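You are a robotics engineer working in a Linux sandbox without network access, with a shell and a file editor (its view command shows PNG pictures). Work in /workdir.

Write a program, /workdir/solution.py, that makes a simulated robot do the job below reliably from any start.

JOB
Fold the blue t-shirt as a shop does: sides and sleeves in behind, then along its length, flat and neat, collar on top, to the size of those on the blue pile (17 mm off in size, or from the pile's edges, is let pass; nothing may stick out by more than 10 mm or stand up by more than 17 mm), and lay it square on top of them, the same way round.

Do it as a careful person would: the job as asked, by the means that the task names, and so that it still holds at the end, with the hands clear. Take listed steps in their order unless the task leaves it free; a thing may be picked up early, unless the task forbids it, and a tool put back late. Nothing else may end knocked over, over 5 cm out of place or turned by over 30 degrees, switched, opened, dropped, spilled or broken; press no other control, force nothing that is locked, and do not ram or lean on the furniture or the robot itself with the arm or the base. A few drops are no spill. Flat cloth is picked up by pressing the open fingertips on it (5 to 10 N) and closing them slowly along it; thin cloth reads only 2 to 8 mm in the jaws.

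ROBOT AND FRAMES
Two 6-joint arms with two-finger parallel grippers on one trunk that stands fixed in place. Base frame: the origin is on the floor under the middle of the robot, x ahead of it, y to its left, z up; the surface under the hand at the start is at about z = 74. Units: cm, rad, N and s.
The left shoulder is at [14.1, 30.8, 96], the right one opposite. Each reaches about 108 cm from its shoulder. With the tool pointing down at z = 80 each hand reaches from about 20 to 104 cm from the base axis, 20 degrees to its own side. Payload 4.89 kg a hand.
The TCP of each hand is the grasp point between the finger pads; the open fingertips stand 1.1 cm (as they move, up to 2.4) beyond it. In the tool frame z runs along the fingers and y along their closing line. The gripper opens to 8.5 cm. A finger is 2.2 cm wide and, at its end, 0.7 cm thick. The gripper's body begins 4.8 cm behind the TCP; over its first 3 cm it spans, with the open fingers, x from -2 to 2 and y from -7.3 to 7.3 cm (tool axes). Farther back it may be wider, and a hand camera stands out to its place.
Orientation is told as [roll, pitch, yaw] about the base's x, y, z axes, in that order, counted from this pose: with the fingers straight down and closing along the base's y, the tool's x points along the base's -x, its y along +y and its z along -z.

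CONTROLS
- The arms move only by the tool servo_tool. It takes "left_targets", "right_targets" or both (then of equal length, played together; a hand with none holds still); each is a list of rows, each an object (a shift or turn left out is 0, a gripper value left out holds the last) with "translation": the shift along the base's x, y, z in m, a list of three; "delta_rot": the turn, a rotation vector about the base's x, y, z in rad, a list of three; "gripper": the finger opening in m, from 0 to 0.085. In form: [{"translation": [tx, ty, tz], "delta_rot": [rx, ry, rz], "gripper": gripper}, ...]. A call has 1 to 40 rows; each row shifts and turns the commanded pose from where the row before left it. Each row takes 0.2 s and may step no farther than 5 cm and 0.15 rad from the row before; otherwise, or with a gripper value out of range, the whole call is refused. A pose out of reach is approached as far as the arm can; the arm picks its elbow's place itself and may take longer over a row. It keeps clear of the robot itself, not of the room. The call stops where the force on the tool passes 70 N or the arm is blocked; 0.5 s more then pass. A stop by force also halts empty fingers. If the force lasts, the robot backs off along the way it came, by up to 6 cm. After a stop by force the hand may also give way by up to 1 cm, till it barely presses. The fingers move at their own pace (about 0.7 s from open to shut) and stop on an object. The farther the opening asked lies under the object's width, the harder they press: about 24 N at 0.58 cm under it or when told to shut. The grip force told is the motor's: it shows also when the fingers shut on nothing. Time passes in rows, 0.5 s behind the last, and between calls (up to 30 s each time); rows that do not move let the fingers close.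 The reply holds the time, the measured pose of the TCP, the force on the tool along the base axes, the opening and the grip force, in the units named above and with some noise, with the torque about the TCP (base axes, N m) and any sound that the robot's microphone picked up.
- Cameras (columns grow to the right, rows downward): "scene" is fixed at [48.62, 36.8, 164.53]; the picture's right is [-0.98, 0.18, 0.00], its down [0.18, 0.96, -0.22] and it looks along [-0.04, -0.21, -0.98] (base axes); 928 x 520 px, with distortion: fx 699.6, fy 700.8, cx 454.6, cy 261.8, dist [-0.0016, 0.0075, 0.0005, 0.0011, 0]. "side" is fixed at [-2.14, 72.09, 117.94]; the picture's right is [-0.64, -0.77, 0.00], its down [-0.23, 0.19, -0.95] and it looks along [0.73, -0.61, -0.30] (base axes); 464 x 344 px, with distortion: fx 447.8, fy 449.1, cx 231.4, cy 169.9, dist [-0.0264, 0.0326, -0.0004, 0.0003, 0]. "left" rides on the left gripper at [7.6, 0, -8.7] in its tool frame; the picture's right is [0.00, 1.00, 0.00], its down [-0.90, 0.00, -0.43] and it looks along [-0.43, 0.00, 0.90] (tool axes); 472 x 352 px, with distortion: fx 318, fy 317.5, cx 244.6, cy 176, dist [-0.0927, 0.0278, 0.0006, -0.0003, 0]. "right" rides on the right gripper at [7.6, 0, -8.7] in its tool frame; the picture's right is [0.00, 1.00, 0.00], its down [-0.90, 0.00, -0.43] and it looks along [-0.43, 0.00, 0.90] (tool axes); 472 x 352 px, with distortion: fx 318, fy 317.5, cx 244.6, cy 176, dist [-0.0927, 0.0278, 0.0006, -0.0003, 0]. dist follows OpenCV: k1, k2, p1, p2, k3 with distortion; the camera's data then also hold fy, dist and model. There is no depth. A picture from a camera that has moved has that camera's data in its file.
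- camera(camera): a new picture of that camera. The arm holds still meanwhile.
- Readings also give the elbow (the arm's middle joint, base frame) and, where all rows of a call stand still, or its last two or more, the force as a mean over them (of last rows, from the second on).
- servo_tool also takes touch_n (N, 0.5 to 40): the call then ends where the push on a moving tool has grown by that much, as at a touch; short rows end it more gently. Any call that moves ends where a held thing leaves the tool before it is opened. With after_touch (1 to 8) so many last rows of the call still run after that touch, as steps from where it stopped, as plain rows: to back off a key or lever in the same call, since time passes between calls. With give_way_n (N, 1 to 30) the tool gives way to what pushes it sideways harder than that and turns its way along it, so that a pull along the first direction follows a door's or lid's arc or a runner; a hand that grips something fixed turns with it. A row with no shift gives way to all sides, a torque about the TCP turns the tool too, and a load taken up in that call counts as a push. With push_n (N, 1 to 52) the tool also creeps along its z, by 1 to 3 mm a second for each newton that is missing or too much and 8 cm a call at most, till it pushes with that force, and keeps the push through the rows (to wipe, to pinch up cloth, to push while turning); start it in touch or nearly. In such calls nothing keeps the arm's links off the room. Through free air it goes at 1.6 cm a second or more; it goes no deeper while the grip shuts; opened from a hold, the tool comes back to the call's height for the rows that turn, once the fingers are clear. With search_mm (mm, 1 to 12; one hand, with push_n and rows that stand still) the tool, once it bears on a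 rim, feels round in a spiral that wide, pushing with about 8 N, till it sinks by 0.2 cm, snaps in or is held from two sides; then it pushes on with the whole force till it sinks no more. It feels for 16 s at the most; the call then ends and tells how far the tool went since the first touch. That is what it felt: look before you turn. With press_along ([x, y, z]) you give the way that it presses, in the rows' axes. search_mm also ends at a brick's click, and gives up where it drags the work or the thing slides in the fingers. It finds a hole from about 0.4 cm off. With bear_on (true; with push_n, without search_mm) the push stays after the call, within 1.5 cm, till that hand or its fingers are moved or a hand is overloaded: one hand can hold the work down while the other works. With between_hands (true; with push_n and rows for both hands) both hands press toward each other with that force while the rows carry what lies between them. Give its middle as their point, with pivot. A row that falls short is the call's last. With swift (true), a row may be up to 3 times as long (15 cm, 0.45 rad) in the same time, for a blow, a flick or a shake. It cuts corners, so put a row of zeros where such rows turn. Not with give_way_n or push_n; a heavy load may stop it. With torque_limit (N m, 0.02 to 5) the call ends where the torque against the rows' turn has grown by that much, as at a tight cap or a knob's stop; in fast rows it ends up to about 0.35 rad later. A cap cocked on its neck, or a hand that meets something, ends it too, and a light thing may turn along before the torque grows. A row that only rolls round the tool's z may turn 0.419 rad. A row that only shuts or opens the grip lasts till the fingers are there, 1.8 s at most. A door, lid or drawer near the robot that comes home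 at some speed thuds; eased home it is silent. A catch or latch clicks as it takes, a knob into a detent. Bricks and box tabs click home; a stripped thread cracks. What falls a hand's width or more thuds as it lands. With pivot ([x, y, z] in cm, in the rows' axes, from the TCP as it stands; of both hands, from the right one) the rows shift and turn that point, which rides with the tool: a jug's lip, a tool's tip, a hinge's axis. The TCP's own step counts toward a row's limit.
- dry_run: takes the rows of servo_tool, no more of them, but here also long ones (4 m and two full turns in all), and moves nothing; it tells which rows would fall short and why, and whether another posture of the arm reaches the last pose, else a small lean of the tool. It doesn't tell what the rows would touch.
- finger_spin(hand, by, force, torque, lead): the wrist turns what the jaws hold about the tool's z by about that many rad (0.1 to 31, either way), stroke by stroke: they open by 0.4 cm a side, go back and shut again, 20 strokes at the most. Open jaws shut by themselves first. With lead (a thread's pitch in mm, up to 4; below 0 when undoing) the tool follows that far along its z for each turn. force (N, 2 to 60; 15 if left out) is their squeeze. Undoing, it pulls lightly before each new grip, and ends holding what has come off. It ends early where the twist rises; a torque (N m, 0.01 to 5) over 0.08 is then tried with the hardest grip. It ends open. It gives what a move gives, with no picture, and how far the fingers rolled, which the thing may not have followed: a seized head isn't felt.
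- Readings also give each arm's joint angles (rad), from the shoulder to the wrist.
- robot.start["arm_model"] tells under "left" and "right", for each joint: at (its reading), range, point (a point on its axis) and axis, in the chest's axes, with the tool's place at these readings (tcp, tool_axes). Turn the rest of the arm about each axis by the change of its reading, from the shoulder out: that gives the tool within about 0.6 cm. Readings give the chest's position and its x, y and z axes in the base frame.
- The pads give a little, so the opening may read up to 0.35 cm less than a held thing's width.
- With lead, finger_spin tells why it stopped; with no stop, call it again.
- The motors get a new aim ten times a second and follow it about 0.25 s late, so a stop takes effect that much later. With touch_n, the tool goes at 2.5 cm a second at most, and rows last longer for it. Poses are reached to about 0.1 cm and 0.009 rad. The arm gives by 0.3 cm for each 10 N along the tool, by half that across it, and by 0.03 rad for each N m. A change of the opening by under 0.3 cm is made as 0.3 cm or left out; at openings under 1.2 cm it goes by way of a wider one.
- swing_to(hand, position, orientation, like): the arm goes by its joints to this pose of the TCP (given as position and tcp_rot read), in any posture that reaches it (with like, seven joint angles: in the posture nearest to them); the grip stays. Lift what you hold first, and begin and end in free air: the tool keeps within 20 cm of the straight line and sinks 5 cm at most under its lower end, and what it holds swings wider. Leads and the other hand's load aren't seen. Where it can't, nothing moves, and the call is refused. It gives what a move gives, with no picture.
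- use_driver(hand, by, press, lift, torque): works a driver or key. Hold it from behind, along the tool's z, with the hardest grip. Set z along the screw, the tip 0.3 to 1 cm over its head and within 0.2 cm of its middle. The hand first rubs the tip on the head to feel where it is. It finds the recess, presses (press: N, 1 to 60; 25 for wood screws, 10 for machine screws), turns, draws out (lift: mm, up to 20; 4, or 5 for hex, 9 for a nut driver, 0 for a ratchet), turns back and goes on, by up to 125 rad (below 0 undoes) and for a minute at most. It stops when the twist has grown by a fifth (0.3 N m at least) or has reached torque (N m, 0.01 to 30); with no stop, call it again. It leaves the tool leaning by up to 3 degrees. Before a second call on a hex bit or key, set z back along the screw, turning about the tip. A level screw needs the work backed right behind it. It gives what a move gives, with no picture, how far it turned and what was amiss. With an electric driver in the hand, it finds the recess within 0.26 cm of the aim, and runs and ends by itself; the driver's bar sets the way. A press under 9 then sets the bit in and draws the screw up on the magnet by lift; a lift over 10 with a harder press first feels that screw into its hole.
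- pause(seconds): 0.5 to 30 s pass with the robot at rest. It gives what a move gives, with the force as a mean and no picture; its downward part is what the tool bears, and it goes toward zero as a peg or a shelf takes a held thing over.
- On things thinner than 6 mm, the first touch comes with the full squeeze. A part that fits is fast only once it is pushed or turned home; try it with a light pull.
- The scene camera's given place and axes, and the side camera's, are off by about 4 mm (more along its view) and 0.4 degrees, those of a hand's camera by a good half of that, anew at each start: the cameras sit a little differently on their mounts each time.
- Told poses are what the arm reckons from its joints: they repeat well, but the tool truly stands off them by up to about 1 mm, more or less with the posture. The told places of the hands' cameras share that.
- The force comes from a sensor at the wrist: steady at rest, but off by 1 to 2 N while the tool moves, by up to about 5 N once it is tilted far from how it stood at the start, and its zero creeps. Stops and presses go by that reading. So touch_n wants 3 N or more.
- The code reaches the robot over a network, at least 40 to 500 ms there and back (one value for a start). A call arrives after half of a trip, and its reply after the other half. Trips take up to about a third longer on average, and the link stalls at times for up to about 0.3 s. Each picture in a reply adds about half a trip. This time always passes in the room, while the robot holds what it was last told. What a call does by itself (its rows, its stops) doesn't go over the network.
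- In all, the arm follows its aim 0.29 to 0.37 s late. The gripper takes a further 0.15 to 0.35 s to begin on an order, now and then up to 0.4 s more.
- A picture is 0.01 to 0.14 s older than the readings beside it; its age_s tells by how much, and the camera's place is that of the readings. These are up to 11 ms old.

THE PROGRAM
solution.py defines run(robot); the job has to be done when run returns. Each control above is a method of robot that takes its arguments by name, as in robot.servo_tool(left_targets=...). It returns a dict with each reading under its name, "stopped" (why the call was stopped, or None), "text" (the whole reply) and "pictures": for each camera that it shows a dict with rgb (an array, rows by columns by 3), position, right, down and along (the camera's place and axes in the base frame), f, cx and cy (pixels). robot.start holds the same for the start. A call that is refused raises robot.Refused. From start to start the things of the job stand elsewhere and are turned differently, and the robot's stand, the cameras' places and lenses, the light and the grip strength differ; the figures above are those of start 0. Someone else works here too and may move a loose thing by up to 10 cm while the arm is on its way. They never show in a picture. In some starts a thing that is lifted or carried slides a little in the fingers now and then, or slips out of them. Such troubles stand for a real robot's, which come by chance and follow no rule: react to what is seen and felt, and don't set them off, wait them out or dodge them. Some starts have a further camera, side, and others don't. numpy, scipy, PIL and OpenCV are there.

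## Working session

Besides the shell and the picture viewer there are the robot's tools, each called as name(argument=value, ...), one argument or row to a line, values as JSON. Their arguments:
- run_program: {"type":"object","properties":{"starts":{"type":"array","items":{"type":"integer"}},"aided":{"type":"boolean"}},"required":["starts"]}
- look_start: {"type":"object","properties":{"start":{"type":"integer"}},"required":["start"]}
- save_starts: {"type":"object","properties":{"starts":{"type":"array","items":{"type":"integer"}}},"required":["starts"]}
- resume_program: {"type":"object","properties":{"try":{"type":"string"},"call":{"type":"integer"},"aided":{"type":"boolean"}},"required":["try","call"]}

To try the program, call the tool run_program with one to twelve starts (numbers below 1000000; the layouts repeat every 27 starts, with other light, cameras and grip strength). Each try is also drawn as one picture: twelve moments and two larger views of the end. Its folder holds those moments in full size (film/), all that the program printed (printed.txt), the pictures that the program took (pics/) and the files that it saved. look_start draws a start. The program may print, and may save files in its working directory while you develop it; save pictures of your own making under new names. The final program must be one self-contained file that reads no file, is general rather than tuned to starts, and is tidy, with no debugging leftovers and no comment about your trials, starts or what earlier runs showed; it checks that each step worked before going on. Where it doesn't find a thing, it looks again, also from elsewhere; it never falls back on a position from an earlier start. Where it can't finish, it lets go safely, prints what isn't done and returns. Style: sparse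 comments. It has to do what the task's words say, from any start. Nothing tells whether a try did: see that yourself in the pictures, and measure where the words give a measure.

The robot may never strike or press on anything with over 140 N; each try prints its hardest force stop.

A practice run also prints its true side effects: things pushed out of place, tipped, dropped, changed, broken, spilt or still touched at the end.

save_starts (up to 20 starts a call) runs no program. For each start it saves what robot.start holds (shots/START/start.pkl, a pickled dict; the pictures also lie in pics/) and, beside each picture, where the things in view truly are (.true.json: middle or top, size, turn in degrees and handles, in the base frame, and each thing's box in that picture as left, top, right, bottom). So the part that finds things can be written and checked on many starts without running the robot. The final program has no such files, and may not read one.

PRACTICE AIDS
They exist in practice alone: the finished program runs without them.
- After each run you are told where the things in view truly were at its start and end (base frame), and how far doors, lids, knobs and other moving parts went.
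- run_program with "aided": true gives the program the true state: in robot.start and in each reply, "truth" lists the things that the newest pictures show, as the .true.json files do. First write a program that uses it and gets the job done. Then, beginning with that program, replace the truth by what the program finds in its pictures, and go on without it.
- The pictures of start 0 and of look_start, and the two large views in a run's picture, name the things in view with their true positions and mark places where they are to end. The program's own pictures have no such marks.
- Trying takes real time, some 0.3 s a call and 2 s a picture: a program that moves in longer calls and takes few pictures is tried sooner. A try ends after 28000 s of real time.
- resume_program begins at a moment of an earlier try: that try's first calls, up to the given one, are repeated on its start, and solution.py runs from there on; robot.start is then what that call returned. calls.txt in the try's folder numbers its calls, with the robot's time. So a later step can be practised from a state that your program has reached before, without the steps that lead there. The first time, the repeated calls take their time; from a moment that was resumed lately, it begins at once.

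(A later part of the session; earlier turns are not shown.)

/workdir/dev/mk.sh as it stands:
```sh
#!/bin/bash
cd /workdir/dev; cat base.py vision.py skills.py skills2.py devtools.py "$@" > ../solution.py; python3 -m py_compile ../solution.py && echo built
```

```bash
cd /workdir && ls && ls runs | tail -5 && wc -l src/*.py && cat src/mk.sh && cat src/c_job.py
```

```text
__pycache__
dev
pics
runs
shots
solution.py
src
start0
tmp
023_start182
023_start185
023_start187
023_start191
023_start195
  325 src/a_rig.py
  186 src/b_sight.py
  720 src/c_job.py
   82 src/dev.py
  105 src/mock.py
   34 src/stereo.py
   20 src/v1.py
   75 src/view.py
 1547 total
#!/bin/bash
# mk.sh [extra.py ...] : dev build;  mk.sh final : clean build
cd /workdir/src
if [ "$1" = final ]; then cat a_rig.py b_sight.py c_job.py | grep -v '#D$' > ../solution.py; else cat a_rig.py b_sight.py c_job.py dev.py "$@" > ../solution.py; fi
python3 -m py_compile ../solution.py && echo built


SHIRT_LENGTH = 42.5
HEM_WIDTH = 30.8
BODY_WIDTH = 32.2
ATTEMPTS = 4

# Drawing the folded shirt onto the pile widens it, turns it and shifts its upper half; these make up for that.
SIDE_ALLOWANCE = -0.45
LENGTH_ALLOWANCE = 1.8
SKEW = 1.0
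DRAG_TURN = 0.085
DRAG_LAG = 1.7
DRAG_OPENING = 5.5


def stances(across, twists=(0.0,)):
    """(cost, R) for tools that close about along across, upright or leant about that line."""
    for twist, lean, half in itertools.product(twists, np.arange(-4, 5), (0, np.pi)):
        yaw = wrap(bearing(across) - np.pi / 2 + twist + half)
        yield abs(twist) + 0.25 * abs(lean) + 0.08 * abs(yaw), spin(UP, yaw) @ DOWN @ spin([0, 1, 0], 0.16 * lean)


def pinch_job(xy, inward, opening, level=0.0):
    """Ways that pinch the cloth at xy, that far above the table, and lift it."""
    job = []
    for cost, R in stances(inward, (0, 0.3, -0.3, 0.6, -0.6, 0.9, -0.9, 1.25, -1.25, 1.57)):
        poses = footing(xy, R, opening), footing(xy, R), footing(xy, R)
        job.append((cost, [(p + (level + lift) * UP, R) for (p, _), lift in zip(poses, (0, 0, 7))]))
    return job


def fold_job(edge, inward, beyond, drift, twists, land, bite, opening, scoop, wipe):
    """Ways that pinch the cloth's edge, take it over a crease that far in and stroke it down."""
    grip, arm = edge + bite * inward, beyond - bite
    axis = cross(at(inward, 0), -UP)
    job = []
    for (cost, upright), last in itertools.product(stances(inward, twists), (0.5, 0.2, -0.1)):
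        closing = upright[:2, 1] * np.sign(upright[:2, 1] @ inward)
        R = spin(cross(at(closing, 0), UP), scoop) @ upright
        floor = TABLE + 1.1 * abs(upright[2, 0])
        way = [footing(grip - (opening / 2 - 1.5 * scoop) * closing, R, opening), footing(grip - 0.15 * closing, R)]
        for s in np.linspace(0, 1, 7)[1:]:
            cos = np.cos(np.pi * s)
            xy = grip + arm * (1 - cos * (0.75 + 0.25 * abs(cos))) * inward + min(2 * s, 1) * drift
            z = floor + 0.8 * arm * np.sin(np.pi * s) + land * s
            way.append(tip_pose(at(xy, z), spin(axis, s * (last + scoop)) @ R))
        R = spin(axis, min(last, 0)) @ upright
        way += [tip_pose(at(xy + d * inward, floor + z), R)
                for d, z in ((0, wipe), (bite + 1.5, wipe), (bite + 2.5, 6))]
        job.append((cost + 2 * (0.5 - last), way))
    return job


def widths(patch, shirt, rows):
    return patch.extent(shirt, 0, 1, rows) + patch.extent(shirt, 0, -1, rows)


def lies_flat(patch, shirt, slack):
    """Tells whether the shirt lies on its front with its full width, its shoulders and its sleeves out."""
    missing = BODY_WIDTH - widths(patch, shirt, np.arange(2, 21))
    shoulders = patch.extent(shirt, 1, 1, [-12, -7.5, -4, 4, 7.5, 12]) / SHIRT_LENGTH
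    sleeves = [patch.extent(shirt, 0, side, np.arange(26, 34)).max() for side in (1, -1)]
    log("flat?", missing[::3], shirt.length, shoulders, np.array(sleeves), patch.area)  #D
    return (patch.motif is None and abs(shirt.along[0]) > 0.96 and shirt.length > SHIRT_LENGTH - 1.0 - slack / 2
            and abs(missing).mean() < 0.55 + slack and abs(missing).max() < 1.1 + slack
            and min(sleeves) > 0.4 * SHIRT_LENGTH and (shoulders > [0.85, 0.89, 0.94, 0.94, 0.89, 0.85]).all())


def loose_corners(patch, trail):
    """Two corners of a shirt that was laid down trailing that way, at the end that hung free."""
    tips = patch.tips()
    for angles in ((0.8, -0.8), (0, 1.75)) if trail is not None else ():
        corners = [tips[(tips @ heading(bearing(trail) + angle)).argmax()] for angle in angles]
        if norm(corners[0] - corners[1]) > 20:
            return corners
    return patch.ends()


class Folder:
    def __init__(self, robot):
        self.rig = Rig(robot)
        self.edge = self.pile = self.spot = self.seen_at = self.trail = None
        self.plain = {}
        self.misses = 0
        self.on_pile = False

    # Looking

    def plan(self, hand, middle, z, hide_pile=True, pic=None, **size):
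        rig = self.rig
        pic = pic or rig.picture(hand)
        blocks = finger_blocks(rig.pose(hand), rig.opening(hand))
        if hide_pile and self.pile:
            blocks.append(np.array([at(xy, h) for xy in self.pile.corners(1.2) for h in (TABLE, self.pile.top)]))
        plan = Plan(pic, unhidden(pic, blocks), middle, z, self.plain.get(hand), **size)
        self.plain[hand] = plan.plain
        return plan

    def viewpoint(self, hand, target, height, ahead=AHEAD):
        """(how far it stands back, pose) of the nearest view from above that the hand can take."""
        home = unit(self.rig.arm[hand].base[:2] - target)
        aim = at(target + 0.12 * height * ahead, TABLE)
        for back in sorted(np.arange(-20, 70, 2.0), key=abs):
            p, R = camera_pose(at(target + back * home, TABLE + height), aim, ahead)
            if all(self.rig.balls(hand, (p + d * at(-home, 1), R)) is not None for d in (-1, 1)):
                return abs(back), (p, R)
        return np.inf, self.rig.home(hand)

    def hover(self, target, height, ahead):
        """Sets a hand over a place, to look down on it, while the other keeps out of the way; gives the hand."""
        views = {hand: self.viewpoint(hand, target, height, ahead) for hand in HANDS}
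        hand = min(HANDS, key=lambda h: views[h][0] - 0.1 * SIDE[h] * (target[1] + 12))
        self.rig.travel({hand: views[hand][1], OTHER[hand]: self.rig.home(OTHER[hand], target[1])}, grip=OPEN)
        return hand

    def look(self, target, height, z, ahead=AHEAD, **options):
        return self.plan(self.hover(target, height, ahead), target, z, **options)

    def find(self, guess, height, z, what="shirt", **options):
        """The patch of cloth nearest to guess, looked at again from elsewhere till all of it shows."""
        for rise, shift in ((0, (0, 0)), (4, (0, 0)), (10, (4, -6)), (16, (-4, 8))):
            patches = self.look(guess + shift, min(height + rise, 72), z, **options).patches()
            if patches:
                patch = min(patches, key=lambda p: norm(p.middle - guess))
                if patch.whole:
                    return patch
                guess = patch.middle
        if not patches:
            raise Trouble(f"the {what} is not to be seen")
        return patch

    def shirt(self, height=62.0, z=0.4):
        patch = self.find(self.seen_at, height, TABLE + z)
        self.seen_at = patch.middle
        return patch

    def survey(self):
        """Finds the table's near edge, the pile and the loose shirt, and picks the spot to work on."""
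        things, edges = [], []
        for out, left, right in ((0, 50, -10), (34, 50, -10), (22, 85, 20), (22, 5, -60)):
            x = max(38.0, self.edge + out) if self.edge else 38.0 + out / 2
            places = {"left": np.array([x, left]), "right": np.array([x, right])}
            self.rig.travel({hand: self.viewpoint(hand, places[hand], 62.0)[1] for hand in HANDS}, grip=OPEN)
            for hand in HANDS:
                pic = self.rig.picture(hand)
                edges.append(self.plan(hand, places[hand] + [12, 0], TABLE, pic=pic, half=48, cell=0.4).near_edge())
                things += self.plan(hand, places[hand] + [12, 0], TABLE + 4, pic=pic, half=56, cell=0.3).patches()
            log("survey", np.array(edges), [(np.round(t.middle).tolist(), int(t.area), bool(t.whole), t.motif is not None, round(float(t.squareness), 2)) for t in things])  #D
            if max(edges)[0] > 0.1:
                self.edge = max(edges)[1]
                self.rig.wall = self.edge + FREE_DEPTH
            pile = max((t for t in things if t.motif is not None), key=lambda t: t.squareness + t.whole, default=None)
            loose = [t for t in things if pile and norm(t.middle - pile.middle) > 17]
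            if self.edge and loose:
                self.seen_at = max(loose, key=lambda t: t.area).middle
                self.measure_pile(pile.middle)
                y = min(0.0, self.pile.corners()[:, 1].min() - 29)
                clear_of_arms = 18 + np.sqrt(max(29 ** 2 - max(30 - abs(y), 0) ** 2, 16 ** 2))
                self.spot = np.array([max(np.clip(46, self.edge + 2.5, self.edge + 9), clear_of_arms), y])
                log("edge, spot", self.edge, self.spot)  #D
                return
        raise Trouble("the table, the pile and the shirt were not all found")

    def measure_pile(self, guess):
        """Measures the pile's top shirt; its height comes from two views of its motif."""
        def view(target, height, z, **options):
            patch = self.find(target, height, z, "pile", hide_pile=False, **options)
            if patch.motif is None:
                raise Trouble("the pile's top shirt doesn't show")
            return patch

        if self.pile is None:
            aside = self.look(guess + [0, -16], 50.0, TABLE + 5, hide_pile=False).patches()
            above = view(guess, 50.0, TABLE + 5)
            aside = [p for p in aside if p.motif is not None and norm(p.motif - above.motif) < 6]
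            if not aside:
                raise Trouble("the pile's height can't be told")
            top = crossing(above, aside[0])[2] + 0.7
            box = above.box(above.middle - above.motif)
        else:
            top, box = self.pile.top, self.pile
        for _ in range(3):
            patch = view(box.middle, top - TABLE + 34, top - 1.7, ahead=box.along if box.along[0] > 0 else -box.along)
            before, box = box, patch.box(patch.middle - patch.motif)
            if norm(box.middle - before.middle) < 3:
                break
        box.top = top
        self.pile = box
        self.rig.pile = Box(box.middle, box.along, box.width + 1.5, box.length + 1.5, top)
        log("pile", box.middle, np.degrees(bearing(box.along)), box.width, box.length, top, box.local(patch.motif))  #D

    def bump(self, box):
        """How far the highest part of the folded shirt on box stands over the rest, and its place in the box."""
        rig = self.rig
        ahead = box.along * np.sign(box.along[0])
        hand = self.hover(box.middle, box.top - TABLE + 33, ahead)
        p, R = rig.pose(hand)
        views = []
        for forth, aside in ((0, 0), (-3, 5), (2, 6), (2, -6), (-3, -5)):
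            pose = p + at(forth * ahead + aside * perp(ahead), 0), R
            if rig.balls(hand, pose) is not None and rig.move({hand: [pose] * 2}):
                pic = rig.picture(hand)
                views.append((pic, unhidden(pic, finger_blocks(rig.pose(hand), OPEN))))
        if len(views) < 2:
            raise Trouble("the folded shirt can't be seen from enough sides")
        u, v, z = relief(views, box)
        log("bump", z.max() - np.median(z), np.median(z) - box.top, u[z.argmax()], v[z.argmax()], len(views))  #D
        return z.max() - np.median(z), np.array([u[z.argmax()], v[z.argmax()]])

    def unmoved(self, patch, hand, xy):
        """Tells whether the cloth under the hand still lies as it did in patch."""
        plan = self.plan(hand, xy, patch.plan.z, half=10)
        near = plan.seen & (norm(plan.xy - xy) < 5.5)
        changed = (plan.cloth != (patch.plan.sample(patch.mask, plan.xy) > 0.5))[near]
        log("changed", float(changed.mean()) if changed.size else None, changed.size)  #D
        return changed.sum() <= 0.3 * changed.size

    # Handling

    def press(self, ways, opening, patch, push):
        """Sets the open fingertips on the first pose of each way; gives the rows that bring the push to that force.

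        Gives None if the cloth no longer lies as it did in patch."""
        rig = self.rig
        others = {OTHER[h]: rig.park(h, way) for h, way in ways.items()}
        rig.travel({**others, **{h: (way[0][0] + 6 * UP, way[0][1]) for h, way in ways.items()}}, grip=opening)
        hand, way = next(iter(ways.items()))
        if patch and not self.unmoved(patch, hand, way[1][0][:2]):
            return self.press(ways, opening, None, push) if norm(self.shirt().middle - patch.middle) < 1.2 else None
        zero = {h: rig.push(h) for h in ways}
        rig.move({h: [(way[0][0] + d * UP, way[0][1]) for d in (1.0, 0.12)] for h, way in ways.items()}, speed=2.5)
        return {h: [nudge(np.clip(0.035 * (rig.push(h) - zero[h] - push), -0.25, 0.8) * UP)] for h in ways}

    def grasp(self, ways, opening, patch=None, push=6.5, least=0.08):
        """Presses the open fingertips on the first pose of each way and shuts them on the way to the second."""
        rows = self.press(ways, opening, patch, push)
        if rows is None:
            return False
        openings = np.linspace(opening, 0, 6)
        for h, ((p, R), (q, _), *_) in ways.items():
            tips = np.linspace(p + tip_length(opening) * R[:, 2], q + tip_length(0) * R[:, 2], 6)
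            shifts = np.diff(tips - tip_length(openings)[:, None] * R[:, 2], axis=0)
            rows[h] += [*(nudge(d, gripper=w / 100) for d, w in zip(shifts, openings[1:])), nudge(0)]
        self.rig.servo(rows)
        if all(self.rig.holds(h, least) for h in ways):
            return True
        self.let_go(ways, opening)
        return False

    def let_go(self, hands, opening=4.0):
        poses = {h: self.rig.pose(h) for h in hands}
        ways = {h: [(p + lift * UP, R) for lift in (0.1, 0.2, 0.3, 0.4, 6)] for h, (p, R) in poses.items()}
        self.rig.move(ways, grip=opening)

    def set_down(self):
        """Lowers what the hands still hold, drawing it out along the table, and lets it go."""
        rig = self.rig
        poses = {h: rig.pose(h) for h in HANDS if rig.opening(h) < 2.5}
        self.trail = None
        if poses and self.spot is not None:
            x, _, z = np.mean([p for p, _ in poses.values()], 0)
            near, drop = self.spot[0], max(z - self.pile.top - 4, 0)
            end = np.clip(x + 0.8 * drop * np.sign(near + 21 - x), near, max(x, near + 36)) if drop else x
            rig.move({h: [rig.reaching(h, p + [end - x, 0, -drop], R)] for h, (p, R) in poses.items()})
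            self.let_go(poses)

    def carry(self, ways, speed, **options):
        """Moves hands that hold cloth and checks that they still do."""
        arrived = self.rig.move(ways, speed, **options)
        if not all(map(self.rig.holds, ways)) or not (arrived or "touch_n" in options):
            self.set_down()
            raise Trouble("the shirt slipped from the fingers or the arm was stopped")
< truncated lines 304-482 >
...      return np.append(patch.extent(shirt, 0, -side, rows), patch.extent(shirt, 1, -1, -side * 5))

        for attempt in range(5):
            beyond = patch.extent(shirt, 0, side, rows) - creases
            log("beyond", side, beyond, rows)  #D
            if beyond.max() < 3:
                return patch
            opening = 2.8 + 0.7 * attempt
            ways = self.rig.choose([
                fold_job(shirt.place(side * (crease + b), v), -side * shirt.across, b, drift * shirt.along,
                         twists=(0, 0.25, -0.25, 0.5, -0.5), land=1.3, bite=1.8 + 0.4 * attempt, opening=opening,
                         scoop=0.1, wipe=wipe)
                for v, crease, b, drift in zip(rows, creases, beyond, (-0.35, 0.35)) if b >= 3])
            if ways is None:
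                raise Trouble("the hands can't reach the shirt's side")
            before = other_edges()
            self.fold(ways, patch, opening, 3.0)
            self.seen_at = shirt.place(0, SHIRT_LENGTH / 2)
            patch = self.shirt(58.0)
            log("kept", other_edges() - before)  #D
            if abs(other_edges() - before).max() > 4:
                raise Trouble("the shirt didn't stay in its place while it was folded")
        raise Trouble("a side of the shirt could not be folded in")

    def fold_sides(self, patch, shirt):
        """Folds the left side in, then the right one, so that the strip narrows a little toward the hem."""
        half = self.pile.width / 2 + SIDE_ALLOWANCE
        patch = self.fold_side(patch, shirt, 1, half + np.array([-0.1, 0.5]), wipe=1.35)
        rows = np.linspace(0.07, 0.82, 30) * SHIRT_LENGTH
        slope, shift = np.polyfit(rows, patch.extent(shirt, 0, 1, rows) - half + 0.1, 1)
        log("first crease", slope, shift)  #D
        shirt = Box(shirt.place(shift, 0), shirt.along + slope * shirt.across)
        patch = self.fold_side(patch, shirt, -1, half - np.array([1.15, 0.05]), wipe=1.9)
        strip = patch.box(shirt.along)
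        rows = np.linspace(-15, 15, 7)
        log("widths", widths(patch, strip, rows))  #D
        if abs(widths(patch, strip, rows) - 2 * half - 0.04 * rows).max() > 1.5:
            raise Trouble("the sides were not folded in evenly")
        return patch, strip

    def fold_length(self, patch, strip):
        """Folds the collar's half over the hem's; gives the patch and box of the folded shirt."""
        for _ in range(5):
            log("strip", strip.middle, np.degrees(bearing(strip.along)), strip.width, strip.length)  #D
            crease = max(strip.length, SHIRT_LENGTH + 0.4) - strip.length / 2 - self.pile.length - LENGTH_ALLOWANCE
            jobs = []
            for side in (1, -1):
                u = side * (min(patch.extent(strip, 0, side, strip.length / 2 - 6), strip.width / 2) - 1.8)
                v = patch.extent(strip, 1, 1, u)
                outward = side * np.sign(strip.across[1]) * np.array([0, 0.25, 0.5])
                jobs.append(fold_job(strip.place(u, v), -strip.along, v - crease, (0.35 * side + SKEW) * strip.across,
                                     twists=outward, land=2.2, bite=4.0, opening=5.2, scoop=0.15, wipe=2.2))
            ways = self.rig.choose(jobs)
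            if ways is None:
                self.shove(patch)
            elif self.fold(ways, patch, 5.2, 4.0):
                self.seen_at = strip.place(0, crease - self.pile.length / 2)
                patch, box = self.folded()
                if self.bump(box)[0] > 2.1:
                    raise Trouble("the folded shirt isn't flat")
                return patch, box
            patch = self.shirt(58.0)
            strip = patch.box(strip.along)
        raise Trouble("the shirt could not be folded along its length")

    def folded(self, slack=0.0):
        """Looks at the folded shirt and checks its size and shape; gives its patch and box."""
        patch = self.shirt(42.0, 1.4)
        if patch.motif is None:
            raise Trouble("the folded shirt doesn't show its front")
        box = patch.box(patch.middle - patch.motif)
        beyond = (abs(box.local(patch.outline)) - [box.width / 2, box.length / 2]).max()
        log("package", box.middle, np.degrees(bearing(box.along)), box.width, box.length, box.local(patch.motif), patch.squareness, beyond)  #D
        off = max(abs(box.width + 0.4 - self.pile.width), abs(box.length - 0.4 - self.pile.length))
        if off > 1.05 + slack or beyond > 0.75 + slack or patch.squareness < 0.87 - 0.04 * slack:
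            raise Trouble("the folded shirt isn't of the pile's size and shape")
        return patch, box

    # Stacking

    def drag_job(self, box):
        """Ways that pinch the middle of the edge that faces the pile and draw the shirt onto the pile."""
        pile, u = self.goal(), box.width / 2 - 3.5
        grip, end = box.place(u, 0.2), pile.place(u + DRAG_LAG, -0.1)
        there = unit(end - grip)
        tips = [at(grip + 0.5 * there, TABLE + 4), at(grip + 3.5 * there, pile.top + 2.3),
                at(grip + 8.5 * there, pile.top + 6.2), at(end - 3.4 * there, pile.top + 6.2),
                at(end - 0.9 * there, pile.top + 3.1), at(end, pile.top + 1.6)]
        roll = spin(at(pile.across, 0), -0.15)
        job = []
        for tilt, side, lean in itertools.product(np.arange(0.2, 0.65, 0.1), (1, -1), np.arange(-3, 4) * 0.16):
            R, S = (pointing(at(lean * b.along - np.tan(t) * b.across, -1), bearing(b.across) + side * np.pi / 2)
                    for b, t in ((box, tilt), (pile, min(tilt, 0.35))))
            way = [footing(grip + (DRAG_OPENING / 2 * np.cos(tilt) - 0.5) * box.across, R, DRAG_OPENING),
                   footing(grip + 0.3 * box.across, R)]
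            way += map(tip_pose, tips, (R, roll @ R, roll @ R, roll @ S, roll @ S, S))
            way += [(way[-1][0] + at(d * pile.across, z), S) for d, z in ((-0.45, 0.25), (-0.4, 0.4), (1.5, 6))]
            job.append((abs(tilt - 0.5) + abs(lean) + 0.02 * abs(yaw_of(R)), way))
        return job

    def goal(self):
        """Where the shirt is aimed: on the pile, turned against the turn that it takes while it is drawn."""
        return Box(self.pile.middle, heading(bearing(self.pile.along) - DRAG_TURN), top=self.pile.top)

    def stage(self, box):
        """How far to the right of the pile's middle the shirt must lie for a hand to draw it onto the pile."""
        goal = self.goal()
        for reach in (self.pile.width + box.width) / 2 + np.arange(7, 14, 0.5):
            places = [Box(goal.place(d - reach, 0), goal.along, box.width, box.length) for d in (-0.8, 0.8)]
            if all(self.rig.choose([self.drag_job(place)]) for place in places):
                return reach
        raise Trouble("there is no room to draw the shirt onto the pile")

    def line_up(self, patch, box):
        """Turns the folded shirt the pile's way round and slides it beside it; gives its patch, box and way on."""
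        for _ in range(6):
            goal, reach = self.goal(), self.stage(box)
            u, v = goal.local(box.middle)
            turn = wrap(bearing(goal.along) - bearing(box.along))
            log("off stage", u + reach, v, turn, reach)  #D
            if abs(v) < 1.2 and abs(turn) < 0.05 and abs(u + reach) < 3:
                ways = self.rig.choose([self.drag_job(box)])
                if ways:
                    return patch, box, ways
            angle = np.arctan2(v, -u)
            first = np.sign(angle) * max(abs(angle) - np.arccos(min(reach / np.hypot(u, v), 1)), 0)
            arc = np.linspace(first, 0, int(abs(first) / 0.2 + 1.8))
            path = [goal.place(-reach * np.cos(a), reach * np.sin(a)) for a in arc]
            there = path[0] - box.middle
            if abs(turn) > 0.6:
                path, there = [], unit(there) * np.clip(norm(there) - 5, 0, 16)
            self.slide(box, [*np.linspace(box.middle, box.middle + there, 6)[1:], *path[1:]], turn)
            if path:
                self.measure_pile(goal.middle)
            patch, box = self.folded(0.6)
        raise Trouble("the folded shirt could not be lined up with the pile")

    def smooth(self, box, place, by, line, opening=OPEN):
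        """Presses lightly on the shirt on box with the fingers apart along line, and strokes it; in the box's axes."""
        rig = self.rig
        by, line = (box.place(*v) - box.middle for v in (by, line))
        ways = rig.choose([[(cost, [tip_pose(at(box.place(*place), box.top + z), R, opening) for z in (5.2, 1.3)])
                            for cost, R in stances(line)]])
        log("smooth", place, bool(ways))  #D
        for hand, way in (ways or {}).items():
            rig.travel({hand: way[0], OTHER[hand]: rig.park(hand, way)}, grip=opening)
            rig.move({hand: way[1:]}, speed=0.3, touch_n=3)
            log("touch at", rig.pose(hand)[0][2] - tip_length(opening) - box.top, rig.push(hand))  #D
            rig.servo({hand: [nudge(at(by, 0) / 3)] * 3 + [nudge(UP), nudge(4 * UP)]})

    def pat(self, side):
        """Pats one side of the shirt flush with the pile, at its fold and at its shoulder."""
        rig, pile = self.rig, self.pile
        out, on = at(side * pile.across, 0), at(pile.along, 0)
        flush = at(pile.place(side * (pile.width / 2 + 1.4), -4.5), pile.top)
        tips = [flush + d * out + v * on + z * UP for d, v, z in ((4, 0, 5.5), (0, 0, 2), (0, 7.7, 2), (4, 7.7, 2))]
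        ways = rig.choose([[(cost, [tip_pose(tip, R, OPEN) for tip in tips])
                            for cost, R in stances(pile.along) if R[2, 2] < -0.99]])
        log("pat", side, bool(ways))  #D
        for hand, way in (ways or {}).items():
            rig.travel({hand: way[0], OTHER[hand]: rig.park(hand, way)}, grip=OPEN)
            pat = [d * out for d in (0, -2, -1.2, -0.8, 0, 0, 4)]
            rig.servo({hand: [nudge(step) for step in [-3.25 * UP] * 2 + pat + [3.85 * on] * 2 + pat + [4 * UP] * 2]})

    def neaten(self):
        """Strokes the sides and the pinched shoulder flat and pats the sides flush."""
        self.smooth(self.pile, (5.5, -3.2), by=(1.3, 0), line=(0, 1))
        self.smooth(self.pile, (-6.2, -4.0), by=(-1.0, 0), line=(0, 1))
        self.smooth(self.pile, (5.2, 3.0), by=(0, 1.8), line=(1, 0), opening=4.5)
        self.pat(1)
        self.pat(-1)

    def flatten(self):
        """Strokes down what stands up from the shirt on the pile; gives the height that is left."""
        height, place = self.bump(self.pile)
        for _ in range(4):
            if height < 0.85:
                break
            outward = 0, np.copysign(1.2, place[1])
            self.smooth(self.pile, np.clip(place, -7.6, 7.6), by=outward, line=(0, 1), opening=2.0)
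            height, place = self.bump(self.pile)
        return height

    def stack(self, patch, box):
        """Draws the folded shirt onto the pile by a pinch through both its halves and neatens it there."""
        for least in (0.55, 0.5, 0.45, 0.3):
            patch, box, ways = self.line_up(patch, box)
            if self.grasp(ways, DRAG_OPENING, patch, push=5.0, least=least):
                break
            patch, box = self.folded(1.0)
            self.smooth(box, (5.5, -3.0), by=(1.2, 0), line=(0, 1))
            patch, box = self.folded(0.6)
        else:
            raise Trouble("the folded shirt could not be pinched")
        self.on_pile = True
        self.carry({h: way[2:-3] for h, way in ways.items()}, 2.5)
        self.release(ways, 3.5)
        motif = box.local(patch.motif)
        if self.misfit(motif) > 3.2:
            raise Trouble("the shirt didn't land on the pile")
        self.neaten()
        if self.flatten() > 1.25:
            raise Trouble("the shirt doesn't lie flat on the pile")
        if self.misfit(motif) > 1.5:
            raise Trouble("the shirt doesn't lie square on the pile")

    def misfit(self, motif):
        """How far the shirt, whose motif lay at that place of its box, is off the pile's edges or size."""
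        pile = self.pile
        patch = self.find(pile.middle, pile.top - TABLE + 36, pile.top + 1.6, hide_pile=False, ahead=pile.along)
        outline = pile.local(patch.outline)
        beyond = np.array([outline.max(0), -outline.min(0)]) - [pile.width / 2, pile.length / 2]
        box = patch.box(pile.along)  #D
        log("on pile", pile.local(box.middle), np.degrees(wrap(bearing(box.along) - bearing(pile.along))), box.width, box.length, patch.motif is not None and pile.local(patch.motif) - motif, beyond.T)  #D
        if patch.motif is None:
            return np.inf
        return max(beyond.max(), beyond.sum(0).max() - 0.6, abs(pile.local(patch.motif) - motif).max() - 0.4)

    def take_off(self):
        """Draws the shirt off the pile to the free part of the table."""
        pile = self.pile
        for attempt in range(3):
            patches = self.look(pile.place(-14, 0), 54.0, TABLE + 1).patches(40)
            beside = [p for p in patches if norm(p.middle - pile.middle) < 38]
            if beside:
                patch = max(beside, key=lambda p: p.area)
                tip = patch.outline[norm(patch.outline - pile.middle).argmax()]
                job = pinch_job(tip + (2 + attempt) * patch.inward(tip), patch.inward(tip), 5.0)
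            else:
                job = pinch_job(pile.place(4 + attempt - pile.width / 2, 0), pile.across, 5.0, pile.top - TABLE + 0.6)
            ways = self.rig.choose([job])
            log("take off", bool(beside), bool(ways))  #D
            if ways and self.grasp(ways, 5.0):
                (hand, way), = ways.items()
                self.seen_at = pile.middle + 55 * unit(self.spot + [12, -15] - pile.middle)
                self.carry({hand: [way[2], self.rig.reaching(hand, at(self.seen_at, pile.top + 8), way[2][1])]}, 3.5)
                self.set_down()
                self.on_pile = False
                return self.measure_pile(pile.middle)
        raise Trouble("the shirt lies askew on the pile and can't be taken off")

    def work(self):
        """Does the job; what doesn't come out right is spread and folded anew."""
        self.survey()
        for attempt in range(ATTEMPTS):
            try:
                if self.on_pile:
                    self.take_off()
                patch, shirt = self.spread(afresh=attempt > 0)
                return self.stack(*self.fold_length(*self.fold_sides(patch, shirt)))
            except Trouble as trouble:
                log("again:", str(trouble))  #D
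                if attempt == ATTEMPTS - 1:
                    raise
                self.set_down()

    def withdraw(self):
        self.set_down()
        self.rig.travel({hand: self.rig.home(hand) for hand in HANDS})


def run(robot):
    folder = Folder(robot)
    for step in (folder.work, folder.withdraw):
        try:
            step()
        except Exception as trouble:
            log("error", traceback.format_exc())  #D
            print("Not done:", trouble)
```

```bash
cd /workdir && sed -n 300,490p src/c_job.py
```

```text
                p = at(xy - back * heading(bearing(box.along) + turned), TABLE + 2.2)
                if cost >= best[0] or abs(yaw + turned - rig.arm[hand].swing(p, DOWN)) > 2.8:
                    break
                p, R = rig.reaching(hand, p, spin(UP, yaw + turned) @ DOWN)
                if rig.balls(hand, (p, R)) is None:
                    break
                cost += np.arccos(min(-R[2, 2], 1)) / len(path) + 4 * abs(R[2, 1])
                way.append((p, R))
            if len(way) == len(path) + 2 and cost < best[0] and rig.spares_other(hand, way):
                best = cost, hand, way
        _, hand, way = best
        if way is None:
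            raise Trouble("the shirt can't be slid to its place")
        log("slide", hand, best[0], box.middle, np.array(path[-1]), turn)  #D
        p, R = way[0]
        rig.travel({hand: (at(p, TABLE + thick + 2), R), OTHER[hand]: rig.park(hand, way)}, grip=OPEN)
        rig.move({hand: [(at(p, TABLE + 0.5), R)]}, speed=0.4, touch_n=3)
        z = rig.pose(hand)[0][2]
        way = [(at(q, z), S) for q, S in way[1:-1] + way[-2:]]
        rig.move({hand: way}, speed=3.0, push_n=4.0, press_along=[0, 0, -1])
        p, R = rig.pose(hand)
        rig.move({hand: [(p + 9 * UP, R)]})
        self.seen_at = np.array(path[-1])

    # Spreading

    def hang_and_lay(self, way, by_hem):
        """Lifts the shirt with both hands, draws it taut and lays it down with a sweep along way * x."""
        rig = self.rig
        held = {h: rig.pose(h) for h in HANDS}
        line = (held["left"][0] - held["right"][0])[:2]
        yaws = {h: np.clip(wrap(yaw_of(R) + np.pi / 2 - bearing(line)), -2.2, 2.2) for h, (_, R) in held.items()}
        near, y = self.spot
        length, widest = (SHIRT_LENGTH - 3.5, HEM_WIDTH + 0.4) if by_hem else (SHIRT_LENGTH - 4.5, 48)
        end = near + (2 if way < 0 else length + 4)
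        begin, top = end - way * (length + 9), TABLE + length + 5
        dip = by_hem and way < 0

        def both(x, z, span, lean=0.0):
            keys = {}
            for h in HANDS:
                for back in np.arange(0, 30):
                    p = np.array([x + back * np.sign(60 - x), y + SIDE[h] * span / 2, z])
                    keys[h] = rig.reaching(h, p, pointing([lean, 0, -1], yaws[h]))
                    if rig.balls(h, keys[h]) is not None:
                        break
            if abs(keys["left"][0][0] - keys["right"][0][0]) > 0.5:
                return both(max((key[0][0] for key in keys.values()), key=lambda k: abs(k - x)), z, span, lean)
            return keys

        def follow(*keys, speed=4.4, **options):
            self.carry({h: [key[h] for key in keys] for h in HANDS}, speed, **options)

        x = np.clip(near + 18 if dip else begin, 50, 78)
        follow({h: rig.reaching(h, p + 14 * UP, R) for h, (p, R) in held.items()}, both(x, top, norm(line)), speed=4.8)
        apart = {h: (at([p[0], y + SIDE[h] * widest / 2], p[2]), R) for h, (p, R) in zip(HANDS, map(rig.pose, HANDS))}
        follow(apart, speed=0.35, touch_n=3.5)
        span = norm(rig.pose("left")[0] - rig.pose("right")[0]) - 0.8
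        log("span", span, way, by_hem)  #D
        keys = [both(x + 4, top - 5, span), both(begin - 2, top - 25, span, -0.1)] if dip else []
        follow(*keys, both(begin, top, span), both(begin + way * 4, top - 5, span),
               both(begin + way * (0.55 * length + 4), top - 5 - length / 2, span, -way * 0.2),
               both(end - way * 4, TABLE + 5, span, -way * 0.5), both(end, TABLE + 3, span, -way * 0.5))
        if by_hem:
            keys = [both(end + way * d, TABLE + z, span) for d, z in ((-1.2, 3.2), (3, 3.2), (4, 9))]
            self.release({h: [key[h] for key in keys] for h in HANDS})
        else:
            rig.servo({h: [nudge(0, gripper=0.035), nudge(0), nudge(0)] for h in HANDS})
            rig.move({h: [key] for h, key in both(end + way * 3, TABLE + 9, span, -way * 0.5).items()})
        self.trail = -way * AHEAD

    def lay_by(self, patch, spots, by_hem=False):
        """Lays the shirt anew by two spots (place, way inward), front down if that shows; tells whether it did."""
        deeper = 0.9 * (self.misses % 4)
        ways = self.rig.choose([pinch_job(xy + deeper * inward, inward, 4.0) for xy, inward in spots])
        if ways is None:
            self.shove(patch)
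            return False
        if not self.grasp(ways, 4.0, patch):
            self.misses += 1
            return False
        self.misses = 0
        left, right = (ways[h][1][0][:2] for h in HANDS)
        body_ahead = perp(left - right) @ (patch.middle - right) < 0
        self.seen_at = self.spot + [SHIRT_LENGTH / 2, 0]
        self.hang_and_lay(-1 if by_hem and body_ahead == (patch.motif is None) else 1, by_hem)
        return True

    def shove(self, patch):
        """Slides the shirt toward the middle of the spot."""
        way = self.spot + [SHIRT_LENGTH / 2, 0] - patch.middle
        self.slide(Box(patch.middle, AHEAD), [patch.middle + unit(way) * np.clip(norm(way), 7, 22)], thick=8)

    def stretch(self, patch, shirt):
        """Presses on both sides where the body is narrowest and draws them apart, which opens a pleat."""
        low, high = (widths(patch, shirt, np.arange(v, v + 9)).mean() for v in (3, 12))
        rows = np.array([7.0, 16.0]) + 5 * (high < low - 0.2)
        pull = np.clip(BODY_WIDTH - min(low, high), 0, 5) / 2 + 0.7
        jobs = []
        for side in (1, -1):
            a, b = (shirt.place(side * (patch.extent(shirt, 0, side, v) - 0.5), v) for v in rows)
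            jobs.append([(cost, [footing((a + b) / 2 + d * side * shirt.across, R, OPEN) for d in (0, pull)])
                         for cost, R in stances(b - a)])
        ways = self.rig.choose(jobs)
        moves = ways and self.press(ways, OPEN, patch, 6.0)
        log("stretch", low, high, pull, bool(moves))  #D
        if moves:
            for h, ((p, _), (q, _)) in ways.items():
                moves[h] += [nudge((q - p) / 4)] * 4 + [nudge(0), nudge(UP), nudge(4 * UP)]
            self.rig.servo(moves)

    def spread(self, afresh):
        """Lays the shirt out flat on its front; gives its patch and box."""
        by_hem, stretched = 0, False
        for attempt in range(18):
            patch = self.shirt(50.0, 0.8) if attempt == 0 else self.shirt(64.0)
            hems = patch.hems() if patch.area > 0.35 * SHIRT_LENGTH ** 2 else []
            fit, hem = max(hems, key=lambda end: end[0] - 0.01 * abs(end[1].width - HEM_WIDTH), default=(0, None))
            shirt = patch.spread(hem) if fit > 0.85 else None
            log("spread", attempt, patch.area, np.array([e[0] for e in hems[:3]]), fit, patch.motif, patch.outline[:, 0].min() - self.edge)  #D
            placed = norm(patch.middle - self.spot - [SHIRT_LENGTH / 2, 0]) < 9 and (attempt > 0 or not afresh)
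            if shirt and placed and lies_flat(patch, shirt, 0.3 * stretched + 0.1 * max(attempt - 5, 0)):
                return patch, shirt
            stretched = bool(shirt) and not stretched and 26 < shirt.width < BODY_WIDTH - 0.4
            try:
                if patch.outline[:, 0].min() < self.edge + 0.4:
                    self.shove(patch)
                    stretched = False
                elif stretched:
                    self.stretch(patch, shirt)
                elif fit > 0.8 and by_hem < (3 if fit > 0.92 else 1):
                    spots = [(patch.corner(hem, side) - 1.9 * side * hem.across, hem.along) for side in (1, -1)]
                    by_hem += self.lay_by(patch, spots, True)
                else:
                    tips = loose_corners(patch, self.trail)
                    if self.lay_by(patch, [(tip + 0.7 * patch.inward(tip), patch.inward(tip)) for tip in tips]):
                        by_hem = 0
            except Trouble as trouble:
                log("trouble", str(trouble))  #D
                self.set_down()
                by_hem = 0
        raise Trouble("the shirt could not be spread")

    # Folding

    def fold_side(self, patch, shirt, side, creases, wipe):
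        """Folds one side with its sleeve in, over a crease that far from the middle at the hem and at the sleeve."""
        sleeve = np.arange(29.6, 34.7, 0.5)
        out = np.minimum(patch.extent(shirt, 0, side, sleeve), patch.extent(shirt, 0, side, sleeve + 1.4))
        rows = np.array([2.0, sleeve[(out + 0.35 * sleeve).argmax()]])

        def other_edges():
            return np.append(patch.extent(shirt, 0, -side, rows), patch.extent(shirt, 1, -1, -side * 5))

        for attempt in range(5):
            beyond = patch.extent(shirt, 0, side, rows) - creases
            log("beyond", side, beyond, rows)  #D
            if beyond.max() < 3:
                return patch
            opening = 2.8 + 0.7 * attempt
            ways = self.rig.choose([
                fold_job(shirt.place(side * (crease + b), v), -side * shirt.across, b, drift * shirt.along,
                         twists=(0, 0.25, -0.25, 0.5, -0.5), land=1.3, bite=1.8 + 0.4 * attempt, opening=opening,
                         scoop=0.1, wipe=wipe)
                for v, crease, b, drift in zip(rows, creases, beyond, (-0.35, 0.35)) if b >= 3])
            if ways is None:
                raise Trouble("the hands can't reach the shirt's side")
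            before = other_edges()
            self.fold(ways, patch, opening, 3.0)
            self.seen_at = shirt.place(0, SHIRT_LENGTH / 2)
            patch = self.shirt(58.0)
            log("kept", other_edges() - before)  #D
            if abs(other_edges() - before).max() > 4:
                raise Trouble("the shirt didn't stay in its place while it was folded")
        raise Trouble("a side of the shirt could not be folded in")

    def fold_sides(self, patch, shirt):
        """Folds the left side in, then the right one, so that the strip narrows a little toward the hem."""
        half = self.pile.width / 2 + SIDE_ALLOWANCE
        patch = self.fold_side(patch, shirt, 1, half + np.array([-0.1, 0.5]), wipe=1.35)
        rows = np.linspace(0.07, 0.82, 30) * SHIRT_LENGTH
        slope, shift = np.polyfit(rows, patch.extent(shirt, 0, 1, rows) - half + 0.1, 1)
        log("first crease", slope, shift)  #D
        shirt = Box(shirt.place(shift, 0), shirt.along + slope * shirt.across)
        patch = self.fold_side(patch, shirt, -1, half - np.array([1.15, 0.05]), wipe=1.9)
        strip = patch.box(shirt.along)
        rows = np.linspace(-15, 15, 7)
        log("widths", widths(patch, strip, rows))  #D
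        if abs(widths(patch, strip, rows) - 2 * half - 0.04 * rows).max() > 1.5:
            raise Trouble("the sides were not folded in evenly")
        return patch, strip
```

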